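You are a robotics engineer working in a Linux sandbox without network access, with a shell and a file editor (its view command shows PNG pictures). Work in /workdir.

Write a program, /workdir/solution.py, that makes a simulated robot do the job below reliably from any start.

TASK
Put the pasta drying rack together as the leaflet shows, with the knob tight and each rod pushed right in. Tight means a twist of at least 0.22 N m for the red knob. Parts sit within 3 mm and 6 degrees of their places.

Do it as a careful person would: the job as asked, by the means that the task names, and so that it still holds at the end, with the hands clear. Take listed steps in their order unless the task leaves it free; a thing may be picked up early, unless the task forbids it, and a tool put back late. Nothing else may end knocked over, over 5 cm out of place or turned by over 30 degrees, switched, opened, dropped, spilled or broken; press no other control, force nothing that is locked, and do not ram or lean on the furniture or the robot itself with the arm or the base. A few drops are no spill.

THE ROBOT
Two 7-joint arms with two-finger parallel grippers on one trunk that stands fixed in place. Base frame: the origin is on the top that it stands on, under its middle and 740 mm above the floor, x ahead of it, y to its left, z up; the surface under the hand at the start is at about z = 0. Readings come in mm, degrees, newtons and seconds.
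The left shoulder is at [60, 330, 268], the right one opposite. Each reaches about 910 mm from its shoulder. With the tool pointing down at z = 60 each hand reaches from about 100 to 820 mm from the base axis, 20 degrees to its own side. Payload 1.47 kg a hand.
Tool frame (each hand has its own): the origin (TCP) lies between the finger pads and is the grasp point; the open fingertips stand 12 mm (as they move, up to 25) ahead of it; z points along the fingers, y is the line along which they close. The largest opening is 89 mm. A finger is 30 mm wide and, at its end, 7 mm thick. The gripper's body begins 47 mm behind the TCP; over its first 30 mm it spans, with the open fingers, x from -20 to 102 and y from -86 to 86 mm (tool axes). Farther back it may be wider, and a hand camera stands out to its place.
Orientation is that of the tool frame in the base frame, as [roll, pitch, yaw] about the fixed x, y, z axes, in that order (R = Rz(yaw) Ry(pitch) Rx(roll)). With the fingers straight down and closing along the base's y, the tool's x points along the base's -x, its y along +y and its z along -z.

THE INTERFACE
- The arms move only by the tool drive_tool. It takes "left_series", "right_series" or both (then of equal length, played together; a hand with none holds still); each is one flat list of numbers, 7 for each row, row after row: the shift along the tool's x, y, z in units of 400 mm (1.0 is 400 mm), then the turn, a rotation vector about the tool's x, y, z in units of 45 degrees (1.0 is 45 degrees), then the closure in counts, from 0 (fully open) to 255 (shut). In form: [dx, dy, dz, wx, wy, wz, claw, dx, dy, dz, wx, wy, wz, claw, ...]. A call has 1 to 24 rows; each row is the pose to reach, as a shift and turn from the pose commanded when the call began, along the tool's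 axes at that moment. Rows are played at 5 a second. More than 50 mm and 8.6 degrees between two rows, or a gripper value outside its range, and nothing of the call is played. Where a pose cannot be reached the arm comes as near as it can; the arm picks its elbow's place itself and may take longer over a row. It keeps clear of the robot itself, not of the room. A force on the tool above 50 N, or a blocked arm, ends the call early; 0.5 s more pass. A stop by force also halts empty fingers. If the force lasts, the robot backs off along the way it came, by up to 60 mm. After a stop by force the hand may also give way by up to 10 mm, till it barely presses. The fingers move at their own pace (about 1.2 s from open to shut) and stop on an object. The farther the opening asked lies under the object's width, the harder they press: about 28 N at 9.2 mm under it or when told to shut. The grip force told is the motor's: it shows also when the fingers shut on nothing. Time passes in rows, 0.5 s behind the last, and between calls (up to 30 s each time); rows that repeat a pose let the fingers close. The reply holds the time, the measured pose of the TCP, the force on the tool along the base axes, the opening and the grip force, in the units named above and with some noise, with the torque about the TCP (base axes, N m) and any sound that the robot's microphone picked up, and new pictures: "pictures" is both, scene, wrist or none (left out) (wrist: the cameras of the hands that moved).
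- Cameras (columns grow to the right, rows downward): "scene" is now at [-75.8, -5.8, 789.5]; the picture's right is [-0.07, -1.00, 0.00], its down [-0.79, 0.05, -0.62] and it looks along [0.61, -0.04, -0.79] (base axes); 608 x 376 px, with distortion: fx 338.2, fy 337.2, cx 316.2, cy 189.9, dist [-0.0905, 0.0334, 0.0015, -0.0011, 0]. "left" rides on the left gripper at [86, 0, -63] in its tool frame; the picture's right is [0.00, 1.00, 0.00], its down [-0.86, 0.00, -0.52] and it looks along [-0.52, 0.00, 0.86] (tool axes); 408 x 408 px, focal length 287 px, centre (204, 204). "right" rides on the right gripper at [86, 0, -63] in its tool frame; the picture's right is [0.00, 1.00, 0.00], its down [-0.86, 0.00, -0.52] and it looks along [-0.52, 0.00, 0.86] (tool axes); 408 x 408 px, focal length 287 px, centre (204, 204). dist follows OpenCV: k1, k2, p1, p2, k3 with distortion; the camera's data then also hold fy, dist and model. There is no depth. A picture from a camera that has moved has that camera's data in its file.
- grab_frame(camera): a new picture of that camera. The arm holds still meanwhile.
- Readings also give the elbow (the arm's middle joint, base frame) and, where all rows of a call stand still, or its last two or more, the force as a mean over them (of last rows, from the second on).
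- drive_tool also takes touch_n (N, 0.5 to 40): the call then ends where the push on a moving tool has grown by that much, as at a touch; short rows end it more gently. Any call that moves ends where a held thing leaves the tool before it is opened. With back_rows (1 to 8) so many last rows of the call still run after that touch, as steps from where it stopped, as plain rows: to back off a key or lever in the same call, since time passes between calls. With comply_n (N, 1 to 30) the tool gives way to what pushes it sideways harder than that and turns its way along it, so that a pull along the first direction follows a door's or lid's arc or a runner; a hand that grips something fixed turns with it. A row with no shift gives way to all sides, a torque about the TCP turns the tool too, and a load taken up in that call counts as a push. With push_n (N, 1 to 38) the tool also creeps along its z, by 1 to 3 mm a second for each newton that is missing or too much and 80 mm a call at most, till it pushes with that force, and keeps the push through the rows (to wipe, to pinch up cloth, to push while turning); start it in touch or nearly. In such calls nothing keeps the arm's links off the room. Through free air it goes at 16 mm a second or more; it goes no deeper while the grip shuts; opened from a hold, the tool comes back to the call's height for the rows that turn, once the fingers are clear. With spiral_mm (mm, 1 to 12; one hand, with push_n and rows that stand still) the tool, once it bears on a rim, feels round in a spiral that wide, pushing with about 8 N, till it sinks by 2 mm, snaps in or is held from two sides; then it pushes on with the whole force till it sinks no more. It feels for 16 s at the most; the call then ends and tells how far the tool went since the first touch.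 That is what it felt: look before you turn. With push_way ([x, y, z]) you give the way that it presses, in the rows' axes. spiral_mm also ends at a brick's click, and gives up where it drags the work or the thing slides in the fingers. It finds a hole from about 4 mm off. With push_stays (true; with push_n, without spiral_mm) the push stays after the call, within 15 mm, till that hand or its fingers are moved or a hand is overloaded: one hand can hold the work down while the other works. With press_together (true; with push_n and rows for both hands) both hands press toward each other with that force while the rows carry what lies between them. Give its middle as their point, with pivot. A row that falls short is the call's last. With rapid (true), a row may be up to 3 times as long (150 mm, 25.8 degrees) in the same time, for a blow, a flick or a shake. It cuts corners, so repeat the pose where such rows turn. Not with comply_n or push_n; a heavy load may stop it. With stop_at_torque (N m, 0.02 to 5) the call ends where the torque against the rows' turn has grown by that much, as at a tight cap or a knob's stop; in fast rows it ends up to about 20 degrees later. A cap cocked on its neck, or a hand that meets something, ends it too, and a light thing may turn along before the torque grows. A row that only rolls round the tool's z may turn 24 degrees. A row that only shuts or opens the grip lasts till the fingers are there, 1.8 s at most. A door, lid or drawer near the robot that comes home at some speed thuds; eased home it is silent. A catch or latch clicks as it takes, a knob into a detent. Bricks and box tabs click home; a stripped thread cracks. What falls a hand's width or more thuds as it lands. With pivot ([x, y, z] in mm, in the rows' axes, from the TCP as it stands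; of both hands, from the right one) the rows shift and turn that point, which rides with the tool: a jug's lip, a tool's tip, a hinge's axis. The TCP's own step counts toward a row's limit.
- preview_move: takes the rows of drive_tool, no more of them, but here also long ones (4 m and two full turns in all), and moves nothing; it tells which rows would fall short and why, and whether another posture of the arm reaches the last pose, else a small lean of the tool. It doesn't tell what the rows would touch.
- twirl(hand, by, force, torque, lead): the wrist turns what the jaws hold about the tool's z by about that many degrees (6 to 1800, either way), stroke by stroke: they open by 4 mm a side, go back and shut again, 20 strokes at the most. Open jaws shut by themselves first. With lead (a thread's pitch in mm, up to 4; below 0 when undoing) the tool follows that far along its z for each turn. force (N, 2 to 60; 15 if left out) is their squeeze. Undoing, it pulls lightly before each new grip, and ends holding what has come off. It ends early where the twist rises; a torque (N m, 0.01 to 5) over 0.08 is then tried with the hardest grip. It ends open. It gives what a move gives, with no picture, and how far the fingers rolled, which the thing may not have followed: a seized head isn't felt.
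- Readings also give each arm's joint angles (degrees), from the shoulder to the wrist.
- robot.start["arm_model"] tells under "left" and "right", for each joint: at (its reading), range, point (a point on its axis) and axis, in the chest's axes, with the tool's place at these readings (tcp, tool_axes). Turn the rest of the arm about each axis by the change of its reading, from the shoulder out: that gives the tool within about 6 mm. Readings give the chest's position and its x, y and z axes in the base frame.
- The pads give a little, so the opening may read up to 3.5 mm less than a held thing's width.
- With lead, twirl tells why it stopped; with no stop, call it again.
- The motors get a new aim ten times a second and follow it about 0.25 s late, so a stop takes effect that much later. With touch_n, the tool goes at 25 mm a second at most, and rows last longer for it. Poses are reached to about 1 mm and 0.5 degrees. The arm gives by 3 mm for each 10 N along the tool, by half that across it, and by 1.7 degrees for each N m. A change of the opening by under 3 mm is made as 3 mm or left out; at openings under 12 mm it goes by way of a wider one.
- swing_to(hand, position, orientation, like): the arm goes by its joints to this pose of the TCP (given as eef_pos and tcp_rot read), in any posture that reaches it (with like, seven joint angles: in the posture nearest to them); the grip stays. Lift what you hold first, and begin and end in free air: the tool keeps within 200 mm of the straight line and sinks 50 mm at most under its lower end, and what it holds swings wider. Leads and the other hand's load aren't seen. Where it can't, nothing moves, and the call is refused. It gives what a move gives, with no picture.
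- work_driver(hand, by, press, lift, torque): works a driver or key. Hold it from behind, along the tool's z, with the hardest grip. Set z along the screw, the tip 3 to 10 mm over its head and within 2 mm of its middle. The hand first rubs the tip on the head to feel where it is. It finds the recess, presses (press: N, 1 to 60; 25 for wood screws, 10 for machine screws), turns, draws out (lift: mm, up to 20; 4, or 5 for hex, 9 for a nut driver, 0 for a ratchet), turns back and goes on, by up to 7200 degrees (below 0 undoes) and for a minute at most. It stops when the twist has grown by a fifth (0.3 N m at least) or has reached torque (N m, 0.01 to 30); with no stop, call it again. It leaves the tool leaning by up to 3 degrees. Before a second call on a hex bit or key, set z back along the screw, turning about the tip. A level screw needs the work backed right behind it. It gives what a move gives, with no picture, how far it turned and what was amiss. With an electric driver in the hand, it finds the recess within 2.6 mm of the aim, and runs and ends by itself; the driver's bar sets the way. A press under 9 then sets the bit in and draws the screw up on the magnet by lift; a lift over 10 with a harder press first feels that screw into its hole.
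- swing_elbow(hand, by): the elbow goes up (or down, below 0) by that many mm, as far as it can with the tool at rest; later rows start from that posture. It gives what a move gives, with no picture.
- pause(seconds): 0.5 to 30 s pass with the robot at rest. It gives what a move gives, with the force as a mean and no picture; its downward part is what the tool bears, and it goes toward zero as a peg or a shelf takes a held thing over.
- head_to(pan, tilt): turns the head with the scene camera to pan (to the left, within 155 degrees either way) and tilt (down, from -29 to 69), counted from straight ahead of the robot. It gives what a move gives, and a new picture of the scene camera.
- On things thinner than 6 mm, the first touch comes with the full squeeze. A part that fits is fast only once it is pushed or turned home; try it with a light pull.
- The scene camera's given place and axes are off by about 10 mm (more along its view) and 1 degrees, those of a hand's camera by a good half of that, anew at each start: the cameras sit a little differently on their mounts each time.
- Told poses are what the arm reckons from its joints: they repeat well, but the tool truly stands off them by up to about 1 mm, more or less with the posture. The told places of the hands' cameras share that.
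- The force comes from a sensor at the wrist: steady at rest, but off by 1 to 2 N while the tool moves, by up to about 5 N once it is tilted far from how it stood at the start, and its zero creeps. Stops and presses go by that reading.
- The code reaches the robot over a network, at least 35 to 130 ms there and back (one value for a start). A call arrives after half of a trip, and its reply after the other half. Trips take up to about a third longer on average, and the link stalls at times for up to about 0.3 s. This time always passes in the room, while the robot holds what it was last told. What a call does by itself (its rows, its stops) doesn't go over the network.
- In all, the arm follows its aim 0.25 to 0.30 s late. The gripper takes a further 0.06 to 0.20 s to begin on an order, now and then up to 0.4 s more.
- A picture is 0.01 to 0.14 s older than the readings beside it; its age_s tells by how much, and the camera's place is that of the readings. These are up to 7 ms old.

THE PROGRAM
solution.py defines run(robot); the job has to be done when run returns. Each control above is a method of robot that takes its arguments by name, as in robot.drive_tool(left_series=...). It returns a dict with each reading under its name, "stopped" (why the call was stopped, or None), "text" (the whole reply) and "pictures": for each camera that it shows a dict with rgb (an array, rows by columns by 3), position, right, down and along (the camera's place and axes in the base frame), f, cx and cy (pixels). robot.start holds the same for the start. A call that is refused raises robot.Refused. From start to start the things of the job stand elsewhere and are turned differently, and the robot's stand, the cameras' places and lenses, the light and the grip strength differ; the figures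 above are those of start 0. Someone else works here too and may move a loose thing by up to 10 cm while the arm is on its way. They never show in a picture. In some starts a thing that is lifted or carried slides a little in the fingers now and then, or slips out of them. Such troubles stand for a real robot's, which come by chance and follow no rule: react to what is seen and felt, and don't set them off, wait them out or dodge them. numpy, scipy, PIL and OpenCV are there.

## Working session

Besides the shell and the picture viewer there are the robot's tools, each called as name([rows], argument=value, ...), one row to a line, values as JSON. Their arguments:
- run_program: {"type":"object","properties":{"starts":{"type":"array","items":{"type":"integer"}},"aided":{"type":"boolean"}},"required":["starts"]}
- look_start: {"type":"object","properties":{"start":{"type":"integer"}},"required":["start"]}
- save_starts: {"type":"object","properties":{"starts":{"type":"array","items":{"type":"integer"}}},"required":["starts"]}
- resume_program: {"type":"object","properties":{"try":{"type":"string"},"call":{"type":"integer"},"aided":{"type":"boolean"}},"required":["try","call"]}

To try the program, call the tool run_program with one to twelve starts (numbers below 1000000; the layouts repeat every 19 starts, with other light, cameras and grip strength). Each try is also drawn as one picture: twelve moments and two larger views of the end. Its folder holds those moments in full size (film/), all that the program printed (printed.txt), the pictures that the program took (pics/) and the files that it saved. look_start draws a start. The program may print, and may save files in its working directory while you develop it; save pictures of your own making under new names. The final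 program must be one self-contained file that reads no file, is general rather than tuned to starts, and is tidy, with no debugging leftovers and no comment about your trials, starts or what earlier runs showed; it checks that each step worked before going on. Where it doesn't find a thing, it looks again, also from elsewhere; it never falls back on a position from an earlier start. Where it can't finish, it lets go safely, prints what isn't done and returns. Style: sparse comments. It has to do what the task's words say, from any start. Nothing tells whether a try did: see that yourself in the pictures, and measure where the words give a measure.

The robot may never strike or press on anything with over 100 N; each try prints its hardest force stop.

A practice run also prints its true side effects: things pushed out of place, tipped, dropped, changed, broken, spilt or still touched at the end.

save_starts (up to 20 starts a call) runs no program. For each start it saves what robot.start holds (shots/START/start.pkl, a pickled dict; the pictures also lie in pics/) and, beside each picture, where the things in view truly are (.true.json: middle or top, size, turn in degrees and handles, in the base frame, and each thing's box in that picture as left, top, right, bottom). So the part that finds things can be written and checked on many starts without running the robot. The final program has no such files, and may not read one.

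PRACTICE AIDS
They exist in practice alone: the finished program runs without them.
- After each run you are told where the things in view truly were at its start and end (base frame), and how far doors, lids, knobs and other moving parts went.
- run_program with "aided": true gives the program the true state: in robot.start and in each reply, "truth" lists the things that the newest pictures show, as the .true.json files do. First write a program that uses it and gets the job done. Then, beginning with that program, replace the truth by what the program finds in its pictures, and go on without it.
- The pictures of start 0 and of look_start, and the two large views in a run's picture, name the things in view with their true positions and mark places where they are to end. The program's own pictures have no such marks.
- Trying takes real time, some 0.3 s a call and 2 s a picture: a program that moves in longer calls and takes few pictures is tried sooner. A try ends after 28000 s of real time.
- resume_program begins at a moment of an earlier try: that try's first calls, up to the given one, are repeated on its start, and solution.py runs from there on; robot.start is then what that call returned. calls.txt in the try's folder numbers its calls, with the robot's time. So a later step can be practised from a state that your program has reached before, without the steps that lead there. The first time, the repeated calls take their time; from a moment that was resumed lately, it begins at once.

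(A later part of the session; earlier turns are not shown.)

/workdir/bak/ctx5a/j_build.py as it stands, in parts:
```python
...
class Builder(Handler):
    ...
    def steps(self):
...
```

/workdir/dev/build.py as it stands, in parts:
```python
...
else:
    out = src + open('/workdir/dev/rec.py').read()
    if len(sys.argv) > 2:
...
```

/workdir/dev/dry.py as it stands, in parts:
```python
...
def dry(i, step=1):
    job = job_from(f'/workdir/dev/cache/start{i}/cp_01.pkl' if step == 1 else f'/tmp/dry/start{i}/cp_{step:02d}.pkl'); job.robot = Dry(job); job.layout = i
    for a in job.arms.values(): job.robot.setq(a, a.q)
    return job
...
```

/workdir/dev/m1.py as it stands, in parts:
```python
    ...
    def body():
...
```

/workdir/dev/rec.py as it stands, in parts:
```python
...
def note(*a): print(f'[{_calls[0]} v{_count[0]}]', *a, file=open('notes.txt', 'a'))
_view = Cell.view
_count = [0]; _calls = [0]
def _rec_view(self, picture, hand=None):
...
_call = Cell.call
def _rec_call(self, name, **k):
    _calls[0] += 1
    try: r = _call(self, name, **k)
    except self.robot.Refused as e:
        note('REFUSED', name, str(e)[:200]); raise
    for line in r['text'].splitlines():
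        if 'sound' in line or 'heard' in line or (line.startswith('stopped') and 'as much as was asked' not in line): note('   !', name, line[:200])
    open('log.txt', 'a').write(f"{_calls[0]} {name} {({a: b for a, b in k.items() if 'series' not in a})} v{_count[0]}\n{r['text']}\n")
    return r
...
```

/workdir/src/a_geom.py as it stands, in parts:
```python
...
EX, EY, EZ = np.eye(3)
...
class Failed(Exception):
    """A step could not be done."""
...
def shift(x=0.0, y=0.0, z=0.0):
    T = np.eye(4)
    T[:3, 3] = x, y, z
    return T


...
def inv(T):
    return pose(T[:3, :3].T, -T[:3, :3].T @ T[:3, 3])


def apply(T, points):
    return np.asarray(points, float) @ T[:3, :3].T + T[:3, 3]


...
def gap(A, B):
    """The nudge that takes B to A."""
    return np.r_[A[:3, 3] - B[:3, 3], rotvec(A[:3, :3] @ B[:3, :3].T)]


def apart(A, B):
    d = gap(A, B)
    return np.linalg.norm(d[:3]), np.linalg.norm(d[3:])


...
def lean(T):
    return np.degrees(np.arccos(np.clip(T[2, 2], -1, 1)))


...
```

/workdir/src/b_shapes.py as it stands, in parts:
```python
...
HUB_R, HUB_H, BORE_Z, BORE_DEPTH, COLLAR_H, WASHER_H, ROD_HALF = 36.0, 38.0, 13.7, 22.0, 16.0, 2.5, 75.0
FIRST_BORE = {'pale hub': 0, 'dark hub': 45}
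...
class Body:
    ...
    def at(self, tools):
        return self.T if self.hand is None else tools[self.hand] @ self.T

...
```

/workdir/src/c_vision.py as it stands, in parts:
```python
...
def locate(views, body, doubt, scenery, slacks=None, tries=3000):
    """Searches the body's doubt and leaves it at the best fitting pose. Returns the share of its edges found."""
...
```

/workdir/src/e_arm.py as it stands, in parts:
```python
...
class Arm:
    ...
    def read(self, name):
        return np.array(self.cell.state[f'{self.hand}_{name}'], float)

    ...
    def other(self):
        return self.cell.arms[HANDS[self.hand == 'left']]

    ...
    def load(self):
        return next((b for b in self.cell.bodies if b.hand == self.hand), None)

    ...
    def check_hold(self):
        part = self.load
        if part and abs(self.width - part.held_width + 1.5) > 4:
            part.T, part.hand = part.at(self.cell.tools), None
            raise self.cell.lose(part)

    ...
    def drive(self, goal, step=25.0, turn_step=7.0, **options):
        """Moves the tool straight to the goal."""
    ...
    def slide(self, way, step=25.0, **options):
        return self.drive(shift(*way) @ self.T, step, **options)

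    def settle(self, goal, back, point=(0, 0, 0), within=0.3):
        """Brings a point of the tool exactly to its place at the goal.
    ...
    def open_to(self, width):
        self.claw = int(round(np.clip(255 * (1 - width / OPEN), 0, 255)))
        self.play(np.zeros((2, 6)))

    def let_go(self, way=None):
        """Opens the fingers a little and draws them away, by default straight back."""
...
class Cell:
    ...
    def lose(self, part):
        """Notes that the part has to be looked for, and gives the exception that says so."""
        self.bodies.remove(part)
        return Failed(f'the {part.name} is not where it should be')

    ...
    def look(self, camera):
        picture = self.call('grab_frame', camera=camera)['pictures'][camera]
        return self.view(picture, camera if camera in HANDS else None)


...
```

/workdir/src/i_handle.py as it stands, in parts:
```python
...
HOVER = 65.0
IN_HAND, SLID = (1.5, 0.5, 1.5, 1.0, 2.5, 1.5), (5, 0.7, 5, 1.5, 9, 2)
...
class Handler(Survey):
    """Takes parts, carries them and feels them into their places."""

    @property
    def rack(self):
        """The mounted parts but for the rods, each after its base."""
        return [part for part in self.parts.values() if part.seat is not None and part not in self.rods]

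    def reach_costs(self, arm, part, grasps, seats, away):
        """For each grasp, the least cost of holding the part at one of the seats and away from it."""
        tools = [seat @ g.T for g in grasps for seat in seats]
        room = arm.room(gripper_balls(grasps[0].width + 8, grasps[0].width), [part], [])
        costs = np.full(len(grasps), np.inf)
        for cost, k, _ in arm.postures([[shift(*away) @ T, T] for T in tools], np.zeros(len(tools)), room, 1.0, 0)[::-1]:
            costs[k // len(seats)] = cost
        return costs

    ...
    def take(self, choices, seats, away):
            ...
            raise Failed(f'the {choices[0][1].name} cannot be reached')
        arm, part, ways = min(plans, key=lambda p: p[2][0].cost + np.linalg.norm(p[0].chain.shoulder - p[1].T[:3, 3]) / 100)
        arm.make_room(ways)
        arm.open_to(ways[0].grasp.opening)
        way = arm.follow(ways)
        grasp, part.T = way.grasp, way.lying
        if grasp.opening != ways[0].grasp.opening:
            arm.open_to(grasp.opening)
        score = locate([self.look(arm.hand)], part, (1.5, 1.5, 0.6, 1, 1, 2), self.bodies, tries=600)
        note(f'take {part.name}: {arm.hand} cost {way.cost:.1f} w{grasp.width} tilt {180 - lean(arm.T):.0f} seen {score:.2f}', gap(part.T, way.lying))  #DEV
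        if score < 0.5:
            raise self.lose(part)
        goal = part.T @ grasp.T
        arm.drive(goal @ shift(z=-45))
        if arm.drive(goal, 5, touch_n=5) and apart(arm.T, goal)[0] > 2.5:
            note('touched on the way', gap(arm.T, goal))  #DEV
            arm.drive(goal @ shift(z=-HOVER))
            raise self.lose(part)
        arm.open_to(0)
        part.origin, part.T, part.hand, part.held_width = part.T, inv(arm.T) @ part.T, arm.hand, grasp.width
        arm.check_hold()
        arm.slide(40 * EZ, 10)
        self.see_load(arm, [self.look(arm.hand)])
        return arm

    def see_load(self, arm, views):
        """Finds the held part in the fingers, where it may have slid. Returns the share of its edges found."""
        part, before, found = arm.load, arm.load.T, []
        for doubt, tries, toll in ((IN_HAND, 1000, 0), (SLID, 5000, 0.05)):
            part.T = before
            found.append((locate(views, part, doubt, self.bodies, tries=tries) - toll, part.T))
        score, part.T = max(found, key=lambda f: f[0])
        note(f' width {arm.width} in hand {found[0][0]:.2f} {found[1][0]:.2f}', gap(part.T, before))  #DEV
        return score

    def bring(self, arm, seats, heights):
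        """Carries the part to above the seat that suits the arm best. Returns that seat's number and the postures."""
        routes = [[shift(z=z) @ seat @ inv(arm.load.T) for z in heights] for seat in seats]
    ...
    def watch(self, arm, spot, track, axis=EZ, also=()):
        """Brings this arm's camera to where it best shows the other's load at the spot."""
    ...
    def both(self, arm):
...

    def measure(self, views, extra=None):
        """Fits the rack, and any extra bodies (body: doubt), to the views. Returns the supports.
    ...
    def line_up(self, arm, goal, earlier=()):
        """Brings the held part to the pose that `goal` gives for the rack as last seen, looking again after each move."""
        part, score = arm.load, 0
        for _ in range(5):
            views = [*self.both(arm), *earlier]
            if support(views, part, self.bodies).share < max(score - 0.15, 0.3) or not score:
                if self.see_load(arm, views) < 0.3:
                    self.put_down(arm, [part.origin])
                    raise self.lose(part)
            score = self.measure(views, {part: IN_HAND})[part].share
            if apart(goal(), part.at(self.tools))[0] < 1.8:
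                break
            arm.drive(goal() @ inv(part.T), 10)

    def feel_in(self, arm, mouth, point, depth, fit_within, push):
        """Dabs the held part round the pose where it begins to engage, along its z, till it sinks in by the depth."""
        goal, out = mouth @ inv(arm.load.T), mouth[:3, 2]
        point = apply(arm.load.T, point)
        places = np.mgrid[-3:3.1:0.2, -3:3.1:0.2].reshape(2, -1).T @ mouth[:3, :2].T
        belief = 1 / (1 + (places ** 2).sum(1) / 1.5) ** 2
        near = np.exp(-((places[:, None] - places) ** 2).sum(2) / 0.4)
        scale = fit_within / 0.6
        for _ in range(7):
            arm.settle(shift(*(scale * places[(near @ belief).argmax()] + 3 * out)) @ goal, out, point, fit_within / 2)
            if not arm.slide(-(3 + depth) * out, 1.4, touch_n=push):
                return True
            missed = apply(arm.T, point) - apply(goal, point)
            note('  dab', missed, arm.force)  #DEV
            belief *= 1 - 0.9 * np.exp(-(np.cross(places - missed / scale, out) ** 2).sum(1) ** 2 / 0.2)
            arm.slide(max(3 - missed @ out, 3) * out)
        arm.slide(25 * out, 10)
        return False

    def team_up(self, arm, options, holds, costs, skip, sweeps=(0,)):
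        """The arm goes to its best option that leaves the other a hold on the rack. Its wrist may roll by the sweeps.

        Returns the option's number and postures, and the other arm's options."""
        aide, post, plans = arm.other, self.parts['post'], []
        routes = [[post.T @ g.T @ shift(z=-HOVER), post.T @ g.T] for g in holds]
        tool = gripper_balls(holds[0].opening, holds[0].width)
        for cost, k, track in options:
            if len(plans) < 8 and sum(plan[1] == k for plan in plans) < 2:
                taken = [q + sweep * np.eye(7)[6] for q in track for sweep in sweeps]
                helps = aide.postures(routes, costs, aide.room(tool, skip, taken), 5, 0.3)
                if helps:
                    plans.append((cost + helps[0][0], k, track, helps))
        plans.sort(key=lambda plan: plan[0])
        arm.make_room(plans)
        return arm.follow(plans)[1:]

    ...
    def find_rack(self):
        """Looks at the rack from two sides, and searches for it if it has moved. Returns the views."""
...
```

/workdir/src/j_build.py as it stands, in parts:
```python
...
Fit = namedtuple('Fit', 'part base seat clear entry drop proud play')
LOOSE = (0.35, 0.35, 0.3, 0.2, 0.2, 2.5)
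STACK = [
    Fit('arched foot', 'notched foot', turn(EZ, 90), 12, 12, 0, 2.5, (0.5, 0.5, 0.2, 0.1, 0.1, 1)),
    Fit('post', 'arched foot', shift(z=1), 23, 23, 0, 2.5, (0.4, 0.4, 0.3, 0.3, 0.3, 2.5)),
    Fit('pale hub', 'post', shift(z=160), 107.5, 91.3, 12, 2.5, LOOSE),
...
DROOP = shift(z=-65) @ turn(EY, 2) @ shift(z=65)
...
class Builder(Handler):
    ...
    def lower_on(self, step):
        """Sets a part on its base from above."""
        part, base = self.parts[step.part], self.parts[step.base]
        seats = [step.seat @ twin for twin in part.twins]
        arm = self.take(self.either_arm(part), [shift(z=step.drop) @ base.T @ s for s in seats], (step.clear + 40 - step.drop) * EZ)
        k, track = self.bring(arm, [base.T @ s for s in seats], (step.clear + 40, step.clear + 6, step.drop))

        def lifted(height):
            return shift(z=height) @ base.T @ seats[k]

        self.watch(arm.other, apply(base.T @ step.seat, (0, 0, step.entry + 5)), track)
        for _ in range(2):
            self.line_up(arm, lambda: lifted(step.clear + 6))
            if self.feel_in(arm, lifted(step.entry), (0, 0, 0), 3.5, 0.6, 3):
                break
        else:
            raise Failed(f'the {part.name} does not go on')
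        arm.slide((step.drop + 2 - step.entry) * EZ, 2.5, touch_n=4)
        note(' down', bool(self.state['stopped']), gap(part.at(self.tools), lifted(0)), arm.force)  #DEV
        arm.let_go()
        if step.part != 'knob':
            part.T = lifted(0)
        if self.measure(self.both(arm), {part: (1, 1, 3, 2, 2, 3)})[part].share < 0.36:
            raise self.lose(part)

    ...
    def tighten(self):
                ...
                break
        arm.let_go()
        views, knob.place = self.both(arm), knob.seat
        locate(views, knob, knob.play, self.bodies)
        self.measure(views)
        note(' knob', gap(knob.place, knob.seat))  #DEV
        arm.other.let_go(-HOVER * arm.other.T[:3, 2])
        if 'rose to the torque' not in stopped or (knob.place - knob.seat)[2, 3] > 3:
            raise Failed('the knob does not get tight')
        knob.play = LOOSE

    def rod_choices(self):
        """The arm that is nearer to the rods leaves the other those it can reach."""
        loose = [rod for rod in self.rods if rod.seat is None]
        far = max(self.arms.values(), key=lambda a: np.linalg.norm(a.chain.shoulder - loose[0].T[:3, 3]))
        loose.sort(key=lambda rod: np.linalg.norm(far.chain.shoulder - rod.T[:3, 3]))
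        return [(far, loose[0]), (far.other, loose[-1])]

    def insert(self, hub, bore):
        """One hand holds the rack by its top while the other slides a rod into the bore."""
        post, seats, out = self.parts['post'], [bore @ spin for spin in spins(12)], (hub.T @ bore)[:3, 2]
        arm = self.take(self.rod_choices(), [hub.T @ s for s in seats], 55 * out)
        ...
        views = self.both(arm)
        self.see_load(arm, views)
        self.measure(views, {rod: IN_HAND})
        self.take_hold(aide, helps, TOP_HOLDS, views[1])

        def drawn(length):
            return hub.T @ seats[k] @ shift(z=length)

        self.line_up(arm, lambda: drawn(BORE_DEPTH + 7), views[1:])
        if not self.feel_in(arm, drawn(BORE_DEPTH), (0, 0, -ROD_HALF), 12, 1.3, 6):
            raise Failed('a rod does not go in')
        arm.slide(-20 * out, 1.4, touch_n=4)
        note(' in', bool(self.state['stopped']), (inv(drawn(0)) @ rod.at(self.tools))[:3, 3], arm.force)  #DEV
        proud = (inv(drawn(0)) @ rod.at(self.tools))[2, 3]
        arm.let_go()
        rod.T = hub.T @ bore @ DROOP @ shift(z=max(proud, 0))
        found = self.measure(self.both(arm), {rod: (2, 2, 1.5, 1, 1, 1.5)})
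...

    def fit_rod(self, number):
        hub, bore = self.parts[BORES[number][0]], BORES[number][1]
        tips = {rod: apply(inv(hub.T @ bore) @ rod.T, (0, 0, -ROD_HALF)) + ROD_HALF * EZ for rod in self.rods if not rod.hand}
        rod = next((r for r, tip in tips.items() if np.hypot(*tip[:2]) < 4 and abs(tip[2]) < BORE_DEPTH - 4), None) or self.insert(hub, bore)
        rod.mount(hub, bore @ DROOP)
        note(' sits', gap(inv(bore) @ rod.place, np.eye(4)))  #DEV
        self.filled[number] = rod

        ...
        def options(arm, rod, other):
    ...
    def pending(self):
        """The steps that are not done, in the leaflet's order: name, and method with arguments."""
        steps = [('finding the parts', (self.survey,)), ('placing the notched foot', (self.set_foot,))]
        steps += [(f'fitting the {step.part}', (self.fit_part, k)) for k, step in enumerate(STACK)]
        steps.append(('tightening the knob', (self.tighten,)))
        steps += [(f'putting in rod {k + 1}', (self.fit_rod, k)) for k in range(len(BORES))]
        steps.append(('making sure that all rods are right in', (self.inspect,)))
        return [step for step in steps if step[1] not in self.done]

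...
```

```bash
cd /workdir; python3 - <<'E'
p='src/i_handle.py'; s=open(p).read()
old=s[s.index("        score = locate([self.look(arm.hand)], part, (1.5, 1.5, 0.6, 1, 1, 2), self.bodies, tries=600)\n"):s.index("    def see_load(")]
new='''        score = locate([self.look(arm.hand)], part, (1.5, 1.5, 0.6, 1, 1, 2), self.bodies, tries=600)
        note(f'take {part.name}: {arm.hand} cost {way.cost:.1f} w{grasp.width} tilt {180 - lean(arm.T):.0f} seen {score:.2f}', gap(part.T, way.lying))  #DEV
        if score < self.enough:
            raise self.lose(part)
        goal = part.T @ grasp.T
        arm.drive(goal @ shift(z=-45))
        blocked = arm.drive(goal, 5, touch_n=5) and apart(arm.T, goal)[0] > 2.5
        if blocked or not self.still_there(arm, part):
            note('touched on the way', blocked, gap(arm.T, goal))  #DEV
            arm.drive(goal @ shift(z=-HOVER))
            raise self.lose(part)
        arm.open_to(0)
        part.origin, part.T, part.hand, part.held_width = part.T, inv(arm.T) @ part.T, arm.hand, grasp.width
        arm.check_hold()
        arm.slide(40 * EZ, 10)
        if self.see_load(arm, [self.look(arm.hand)]) < self.enough - 0.05:
            arm.slide(-40 * EZ, 5, touch_n=4)
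            arm.let_go()
            raise self.lose(part)
        return arm

    def still_there(self, arm, part):
        """Whether the part lies between the open fingers as planned."""
        planned = part.T
        score = locate([self.look(arm.hand)], part, (1.2, 1.2, 0.6, 1, 1, 1.5), self.bodies, tries=400)
        note(f' between the fingers {score:.2f}', gap(part.T, planned))  #DEV
        return score > self.enough - 0.05 and apart(part.T, planned)[0] < 5

'''
s=s.replace(old,new)
s=s.replace('''    def reach_costs(self''','''    @property
    def enough(self):
        """The share of a part's edges that has to show; less after a mishap, in case the light is poor."""
        return max(0.52 - 0.02 * self.dither, 0.42)

    def reach_costs(self''',1)
s=s.replace('''                if self.see_load(arm, views) < 0.3:''','''                if self.see_load(arm, views) < self.enough - 0.12:''')
old=s[s.index("    def feel_in("):s.index("    def team_up(")]
new='''    def feel_in(self, arm, mouth, point, depth, fit_within, push, dabs):
        """Dabs the held part round the pose where it begins to engage, along its z, till it sinks in by the depth."""
        goal, out, steady = mouth @ inv(arm.load.T), mouth[:3, 2], arm.other.T
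        point = apply(arm.load.T, point)
        places = np.mgrid[-3:3.1:0.2, -3:3.1:0.2].reshape(2, -1).T @ mouth[:3, :2].T
        belief = 1 / (1 + (places ** 2).sum(1) / 1.5) ** 2
        near = np.exp(-((places[:, None] - places) ** 2).sum(2) / 0.4)
        scale = fit_within / 0.6
        for _ in range(dabs):
            arm.settle(shift(*(scale * places[(near @ belief).argmax()] + 3 * out)) @ goal, out, point, fit_within / 2)
            aim = apply(arm.T, point) - apply(goal, point)
            if not arm.slide(-(3 + depth) * out, 1.4, touch_n=push):
                return True
            reached = (apply(arm.T, point) - apply(goal, point)) @ out
            note(f'  dab at {reached:.1f}', np.cross(out, np.cross(aim, out)), arm.force, gap(arm.other.T, steady)[:3])  #DEV
            if reached < -4.5:
                return True
            belief *= 1 - 0.9 * np.exp(-(np.cross(places - aim / scale, out) ** 2).sum(1) ** 2 / 0.2)
            arm.slide(max(4 - reached, 4) * out)
            if apart(arm.other.T, steady)[0] > 1:
                arm.other.drive(steady)
        arm.slide(15 * out, 10)
        return False

'''
s=s.replace(old,new)
s=s.replace('''        """The arm goes to its best option that leaves the other a hold on the rack. Its wrist may roll by the sweeps.

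        Returns the option's number and postures, and the other arm's options."""''','''        """The arm goes to its best option that leaves the other a hold on the rack while its wrist rolls by the sweeps.

        Returns the option's number and postures, and the other arm's options."""''')
open(p,'w').write(s)

p='src/j_build.py'; s=open(p).read()
old=s[s.index("        self.watch(arm.other, apply(base.T @ step.seat, (0, 0, step.entry + 5)), track)"):s.index("        if step.part != 'knob':")]
new='''        def height():
            return (part.at(self.tools) - lifted(0))[2, 3]

        def sinks():
            for _ in range(3):
                arm.slide((step.drop - 1.5 - height()) * EZ, 2.5, touch_n=4)
                note(' down', bool(self.state['stopped']), gap(part.at(self.tools), lifted(0)), arm.force)  #DEV
                if height() < step.drop + 6:
                    return True
            if height() < step.entry - 20:
                return True
            arm.slide((step.clear + 6 - height()) * EZ, 5)
            return False

        self.watch(arm.other, apply(base.T @ step.seat, (0, 0, step.entry + 5)), track)
        for _ in range(3):
            self.line_up(arm, lambda: lifted(step.clear + 6))
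            if self.feel_in(arm, lifted(step.entry), (0, 0, 0), min(6, step.entry - step.drop - 4.5), 0.6, 3, 6) and sinks():
                break
        else:
            raise Failed(f'the {part.name} does not go on')
        arm.let_go()
'''
s=s.replace(old,new)
s=s.replace('''            raise Failed('the knob does not get tight')
        knob.play = LOOSE
''','''            raise Failed('the knob does not get tight')
        knob.play = LOOSE

    def fix_stack(self):
        """Measures how the hubs ended up turned. The tight knob now keeps all that is on the post in place."""
        views = self.find_rack()
        for name in FIRST_BORE:
            score = locate(views, self.parts[name], (0.3, 0.3, 0.3, 0.2, 0.2, 4), self.bodies, [(0.5, 0.1)] * len(views), 300)
            note(f' {name} {score:.2f}', gap(self.parts[name].place, self.parts[name].seat))  #DEV
        self.measure(views)
        for part in self.rack[3:]:
            part.seat, part.play = part.place, CLAMPED
''')
s=s.replace('''LOOSE = (0.35, 0.35, 0.3, 0.2, 0.2, 2.5)
''','''LOOSE, CLAMPED = (0.35, 0.35, 0.3, 0.2, 0.2, 2.5), (0.15, 0.15, 0.15, 0.05, 0.05, 0.5)
''')
s=s.replace("Fit('post', 'arched foot', shift(z=1), 23, 23, 0, 2.5, (0.4, 0.4, 0.3, 0.3, 0.3, 2.5)),","Fit('post', 'arched foot', shift(z=1), 23, 23, 0, 2.5, (0.4, 0.4, 0.3, 0.4, 0.4, 1.5)),")
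s=s.replace('''        steps.append(('tightening the knob', (self.tighten,)))
''','''        steps += [('tightening the knob', (self.tighten,)), ('finding the bores', (self.fix_stack,))]
''')
old=s[s.index("        self.line_up(arm, lambda: drawn(BORE_DEPTH + 7), views[1:])"):s.index("    def fit_rod(")]
new='''        def proud():
            return (inv(drawn(0)) @ rod.at(self.tools))[2, 3]

        def sinks():
            for push in (4, 8, 12):
                stopped = arm.slide(-(max(proud(), 0) + 9) * out, 1.4, touch_n=push)
                felt = proud()  #DEV
                self.measure(self.both(arm), {rod: IN_HAND})
                note(f' in {bool(stopped)} felt {felt:.1f}', apply(inv(drawn(0)) @ rod.at(self.tools), (0, 0, -ROD_HALF)) + ROD_HALF * EZ, arm.force)  #DEV
                if stopped and proud() < 2:
                    return True
            if proud() < BORE_DEPTH / 3:
                return True
            arm.slide((BORE_DEPTH + 10 - proud()) * out, 5)
            return False

        for _ in range(3):
            self.line_up(arm, lambda: drawn(BORE_DEPTH + 7), views[1:])
            if self.feel_in(arm, drawn(BORE_DEPTH), (0, 0, -ROD_HALF), 12, 1.3, 6, 3) and sinks():
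                break
        else:
            raise Failed('a rod does not go in')
        place = bore @ DROOP @ shift(z=max(proud(), 0))
        arm.let_go()
        rod.T = hub.T @ place
        score = locate(self.both(arm), rod, (2, 2, 1.5, 1, 1, 1.5), self.bodies, [(1, 0.15)] * 2, 600)
        note(f' rod {score:.2f}')  #DEV
        aide.let_go()
        if score < 0.4:
            raise self.lose(rod)
        return rod

'''
s=s.replace(old,new)
open(p,'w').write(s)

p='dev/rec.py'; s=open(p).read()
s=s.replace('''        note('REFUSED', name, str(e)[:200]); raise''','''        note('REFUSED', name, str(e)[:200])
        _pk.dump(dict(name=name, args=k, state={a: x for a, x in self.state.items() if a not in ('pictures', 'text', 'truth')}), open(f'ref_{_calls[0]}.pkl', 'wb'))
        raise''')
s=s.replace('''    _calls[0] += 1
    try: r = _call(self, name, **k)
    except self.robot.Refused as e:
''','''    _calls[0] += 1
    try: r = _call(self, name, **k)
    except self.robot.Refused as e:
        _calls[0] -= 1; _count.append(0)
''').replace("f'ref_{_calls[0]}.pkl'","f'ref_{len(_count) - 1:02d}.pkl'")
s=s.replace('''    open('log.txt', 'a')''','''    if name == 'swing_to': _pk.dump(dict(args=k, before=_last[0]), open('swings.pkl', 'ab'))
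    _last[0] = {a: x for a, x in self.state.items() if a not in ('pictures', 'text', 'truth', 'arm_model')}
    open('log.txt', 'a')''').replace("_count = [0]; _calls = [0]","_count = [0]; _calls = [0]; _last = [None]")
open(p,'w').write(s)
E
cat dev/dry.py dev/build.py
```

```text
"""kinematic dry run with stubbed vision: dry.py layouts..."""
from lib import *
import lib, inspect as _i, traceback
VERB = os.environ.get("V"); lib._pk = pickle
class Dry:
    class Refused(Exception): pass
    def __init__(s, job): s.job = job; s.n = 0; s.swing = 0
    def setq(s, arm, q):
        T = arm.chain.tcp(q)[0]; st = s.job.state
        st[f'{arm.hand}_joint angles'] = list(q); st[f'{arm.hand}_eef_pos'] = T[:3, 3]; st[f'{arm.hand}_tcp_rot'] = Rotation.from_matrix(T[:3, :3]).as_euler('xyz', degrees=True)
    def swing_to(s, hand, position, orientation, like):
        s.n += 1; arm = s.job.arms[hand]; s.swing += np.abs(arm.q - like).max(); s.setq(arm, np.array(like)); return {'stopped': None}
    def drive_tool(s, touch_n=None, **k):
        s.n += 1; fr = {f.function: f.frame.f_locals for f in _i.stack(0)}; stopped = None
        for hand, arm in s.job.arms.items():
            if f'{hand}_series' not in k: continue
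            rows = np.reshape(k[f'{hand}_series'], (-1, 7)); T0, q = arm.T, arm.q
            assert len(rows) <= 24
            d = np.diff(np.r_[np.zeros((1, 7)), rows], axis=0); assert np.linalg.norm(d[:, :3], axis=1).max() * 400 <= 50 and np.linalg.norm(d[:, 3:6], axis=1).max() * 45 <= 8.6
            if touch_n and 'slide_both' in fr: rows = rows[:int(len(rows) * 0.45)]; stopped = 'touch'
            elif touch_n == 4 and 'insert' in fr and 'take_hold' not in fr and 'take' not in fr: rows = rows[:int(len(rows) * 0.55)]; stopped = 'touch'
            elif touch_n == 3 and 'put_down' in fr: rows = rows[:int(len(rows) * 0.67)]; stopped = 'touch'
            for r in rows:
                q, ok = arm.chain.solve(T0 @ nudge(np.eye(4), np.r_[r[:3] * 400, r[3:6] * 45]), q); q = q[0]
                if not ok[0]: print('   short in', list(fr)[3:8]); break
            s.setq(arm, q); w = OPEN * (1 - rows[-1, 6] / 255)
            if rows[-1, 6] == 255:
                w = fr['take']['grasp'].width if 'take' in fr and 'goal' in fr['take'] else fr['take_hold']['hold'].width if 'hold' in fr.get('take_hold', {}) else 0 if 'press_home' in fr else arm.width
            s.job.state[f'{hand}_width'] = w
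        return {'stopped': stopped}
    def twirl(s, **k): return {'stopped': 'rose to the torque'}
lib.locate = lambda *a, **k: 0.8
lib.fit = lambda views, doubts, *a, **k: {b: Support(0.8, 50) for b in doubts}
lib.support = lambda *a: Support(0.8, 50)
Cell.look = lambda self, hand: None
KEEP = ('take', ' watch', 'site') if not os.environ.get('ALL') else ('',)
lib.note = lambda *a: print('  ', *a) if VERB and a[0].startswith(KEEP) else None
def begin(job, name):
    if VERB: print('==', name, job.robot.n, f'{time.process_time():.0f}')
    job.now = name
    if not job.dither:
        lib._calls[0] = job.robot.n; os.makedirs(f'/tmp/dry/start{job.layout}', exist_ok=True); os.chdir(f'/tmp/dry/start{job.layout}'); lib.checkpoint(job, f'{len(job.done):02d}')
def mishap_note(job):
    e = sys.exc_info()[1]; print('   MISHAP', job.now, repr(e), ' < '.join(f.name for f in traceback.extract_tb(e.__traceback__)[::-1]), flush=True)
lib.begin, lib.mishap_note = begin, mishap_note
Builder.find_again = lambda self, part: self.add(part)
def dry(i, step=1):
    job = job_from(f'/workdir/dev/cache/start{i}/cp_01.pkl' if step == 1 else f'/tmp/dry/start{i}/cp_{step:02d}.pkl'); job.robot = Dry(job); job.layout = i
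    for a in job.arms.values(): job.robot.setq(a, a.q)
    return job
if __name__ == '__main__':
  for arg in sys.argv[1:]:
    job = dry(*map(int, arg.split(':'))); i = job.layout; t0 = time.process_time()
    try: job.build()
    except Failed as e: print('   FAILED', e)
    job.clear_away()
    print(i, 'left', len(job.pending()), 'calls', job.robot.n, 'swing', int(job.robot.swing), f'cpu {time.process_time() - t0:.0f} rss {__import__("resource").getrusage(0).ru_maxrss >> 10}', 'site', job.rack[0].T[:2, 3], f'{heading(job.rack[0].T[:3, 0]):.0f}', flush=True)
"""build.py main.py [checkpoint.pkl] -> solution.py ; build.py final"""
import sys, glob, base64, zlib, pickle
src = '\n\n'.join(open(f).read().rstrip('\n') + '\n' for f in sorted(glob.glob('/workdir/src/[a-z]_*.py')))
if sys.argv[1] == 'final':
    out = ''.join(l for l in src.splitlines(True) if not l.rstrip().endswith('#DEV'))
else:
    out = src + open('/workdir/dev/rec.py').read()
    if len(sys.argv) > 2:
        raw = open(sys.argv[2], 'rb').read(); print('resume at call', pickle.loads(raw)['calls'])
        out += f"CP = _pk.loads(_zl.decompress(_b64.b64decode({base64.b64encode(zlib.compress(raw))!r})))\n"
    else: out += 'CP = None\n'
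    import os
    out += f"LAST = {os.environ.get('LAST', 99)}\n" + (open(sys.argv[1]).read() if sys.argv[1] != 'dev' else '')
compile(out, 'solution.py', 'exec')
open('/workdir/solution.py', 'w').write(out)
```

```bash
cd /workdir; for s in 19 20 22 23 24 25 26 27; do awk '/==/{name=$0; sub(/.*== [0-9]+ /,"",name); sub(/ t=.*/,"",name)} /dab/{sub(/.*dab/,""); print name, $0}' runs/035_start$s/notes.txt; done | grep -v "rod" | sed 's/\] \[.*/]/' | sort | awk '{printf "%s | ", $0; if (NR%3==0) print ""}' | sed 's/fitting the //g' | cut -c1-200
```

```text
arched foot  [ 0.03 -0.52  0.19] | arched foot  [ 0.04 -0.1   0.68] | arched foot  [ 0.11 -1.15  0.79] | 
arched foot  [ 0.15 -0.12  0.52] | arched foot  [ 0.16  0.23 -0.24] | arched foot  [ 0.17 -0.29  0.6 ] | 
arched foot  [ 0.25 -0.51  0.38] | arched foot  [ 0.3  -0.76  0.48] | arched foot  [ 0.34 -0.9   0.49] | 
arched foot  [ 0.37 -0.54  0.03] | arched foot  [ 0.41 -0.68  0.42] | arched foot  [ 0.45 -0.91  0.54] | 
arched foot  [ 0.46 -0.95  0.46] | arched foot  [ 0.49 -0.06  0.3 ] | arched foot  [ 0.49 -1.15  0.43] | 
arched foot  [ 0.5  -0.36  0.53] | arched foot  [ 0.55 -0.06  0.35] | arched foot  [ 0.57 -0.23  0.22] | 
arched foot  [ 0.59 -0.12  0.48] | arched foot  [ 0.65 -0.78  0.5 ] | arched foot  [ 0.66 -0.08  0.46] | 
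arched foot  [ 0.69 -1.02  0.55] | arched foot  [ 0.71 -0.09  0.14] | arched foot  [ 0.8   0.57 -0.06] | 
arched foot  [ 0.88 -0.67  0.33] | arched foot  [ 1.16 -0.97  0.12] | arched foot  [ 1.2  -0.02  0.86] | 
arched foot  [-0.01 -0.08  0.38] | arched foot  [-0.02  1.18  0.12] | arched foot  [-0.03 -0.89  0.32] | 
arched foot  [-0.04  0.58  0.4 ] | arched foot  [-0.05  0.92  0.54] | arched foot  [-0.06  0.28  0.34] | 
arched foot  [-0.09  0.6   0.82] | arched foot  [-0.11 -0.92  0.44] | arched foot  [-0.14 -0.16  0.16] | 
arched foot  [-0.18  0.01  0.62] | arched foot  [-0.2  -0.32  0.66] | arched foot  [-0.21 -0.59  0.48] | 
arched foot  [-0.23  0.83  0.35] | arched foot  [-0.26 -0.87  0.41] | arched foot  [-0.28  0.08  0.38] | 
arched foot  [-0.28  0.25  0.5 ] | arched foot  [-0.35 -0.71  0.51] | arched foot  [-0.37  0.81  0.24] | 
arched foot  [-0.38  0.81  0.49] | arched foot  [-0.4   0.8   0.12] | arched foot  [-0.43  0.02  0.5 ] | 
arched foot  [-0.44  0.25  0.78] | arched foot  [-0.46  0.18  0.24] | arched foot  [-0.46 -1.05  0.31] | 
arched foot  [-0.49  0.03  0.14] | arched foot  [-0.5   0.17 -0.16] | arched foot  [-0.5   0.54  0.19] | 
arched foot  [-0.5  -0.16  0.48] | arched foot  [-0.61 -0.93  0.04] | arched foot  [-0.63 -0.17  0.55] | 
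arched foot  [-0.65  0.32  0.04] | arched foot  [-0.71 -0.12  0.02] | arched foot  [-0.72  0.43  0.15] | 
arched foot  [-0.72 -0.38  0.43] | arched foot  [-0.75  0.74  0.15] | arched foot  [-0.76  0.67  0.33] | 
arched foot  [-0.81  0.62  0.58] | arched foot  [-0.87 -0.66  0.55] | arched foot  [-0.92 -0.48  0.16] | 
arched foot  [-0.93 -0.12  0.24] | arched foot  [-0.97  0.87  0.03] | arched foot  [-0.98 -0.38  0.94] | 
arched foot  [-1.01  0.18  0.34] | arched foot  [-1.16 -0.53  0.61] | arched foot  [-1.49 -0.86  0.27] | 
arched foot  [0.   0.24 0.58] | arched foot  [0.01 0.03 0.78] | arched foot  [0.01 1.32 0.42] | 
arched foot  [0.03 0.05 0.54] | arched foot  [0.05 0.18 0.41] | arched foot  [0.07 0.21 0.6 ] | 
arched foot  [0.07 1.61 0.3 ] | arched foot  [0.09 1.58 0.56] | arched foot  [0.1  0.7  0.16] | 
arched foot  [0.2  1.74 0.18] | arched foot  [0.32 0.35 0.56] | arched foot  [0.35 0.12 0.7 ] | 
arched foot  [0.41 0.44 0.3 ] | arched foot  [0.47 0.4  0.41] | arched foot  [0.49 0.35 0.93] | 
arched foot  [0.55 0.18 0.42] | arched foot  [0.59 0.28 0.7 ] | arched foot  [0.62 0.55 0.3 ] | 
arched foot  [0.74 0.68 0.34] | arched foot  [1.07 0.01 0.5 ] | arched foot  [1.09 1.08 0.44] | 
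arched foot  [1.17 0.83 0.18] | arched foot  [1.21 0.04 0.16] | arched foot  [1.25 0.09 0.48] | 
arched foot  [1.35 0.45 0.06] | arched foot  [1.39 0.6  0.05] | knob  [-0.    0.7  -0.43] | 
post  [ 1.2  -0.12  2.28] | post  [0.85 0.61 2.4 ] | 
```

```bash
cd /workdir; python3 - <<'E'
p='src/i_handle.py'; s=open(p).read()
s=s.replace("            if reached < -4.5:\n","            if reached < -1.2 - depth / 4:\n")
open(p,'w').write(s)
p='src/j_build.py'; s=open(p).read()
s=s.replace("if height() < step.drop + 6:","if height() < step.drop + 5.5:")
open(p,'w').write(s)
p='dev/dry.py'; s=open(p).read()
s=s.replace("Cell.look = lambda self, hand: None","import types\nCell.look = lambda self, hand: types.SimpleNamespace(camera=np.eye(4))\nlib.hunt = lambda views, body, *a, **k: [body.T]")
s=s.replace("elif touch_n == 4 and 'insert' in fr and 'take_hold' not in fr and 'take' not in fr: rows = rows[:int(len(rows) * 0.55)]","elif touch_n == 4 and 'insert' in fr and 'sinks' in fr: rows = rows[:int(len(rows) * 0.55)]")
open(p,'w').write(s)
E
cd dev; export OMP_NUM_THREADS=1; (python3 dry.py 10 & python3 dry.py 14; wait) 2>&1 | tail -20
```

```text
10 left 0 calls 367 swing 8022 cpu 86 rss 134 site [475.53  46.5 ] -33
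14 left 0 calls 368 swing 7265 cpu 87 rss 134 site [453.79 -70.2 ] 42
```

```bash
cd /workdir; cp src/*.py bak/ctx8a/ ; python3 dev/build.py dev
```

```text
(no output)
```

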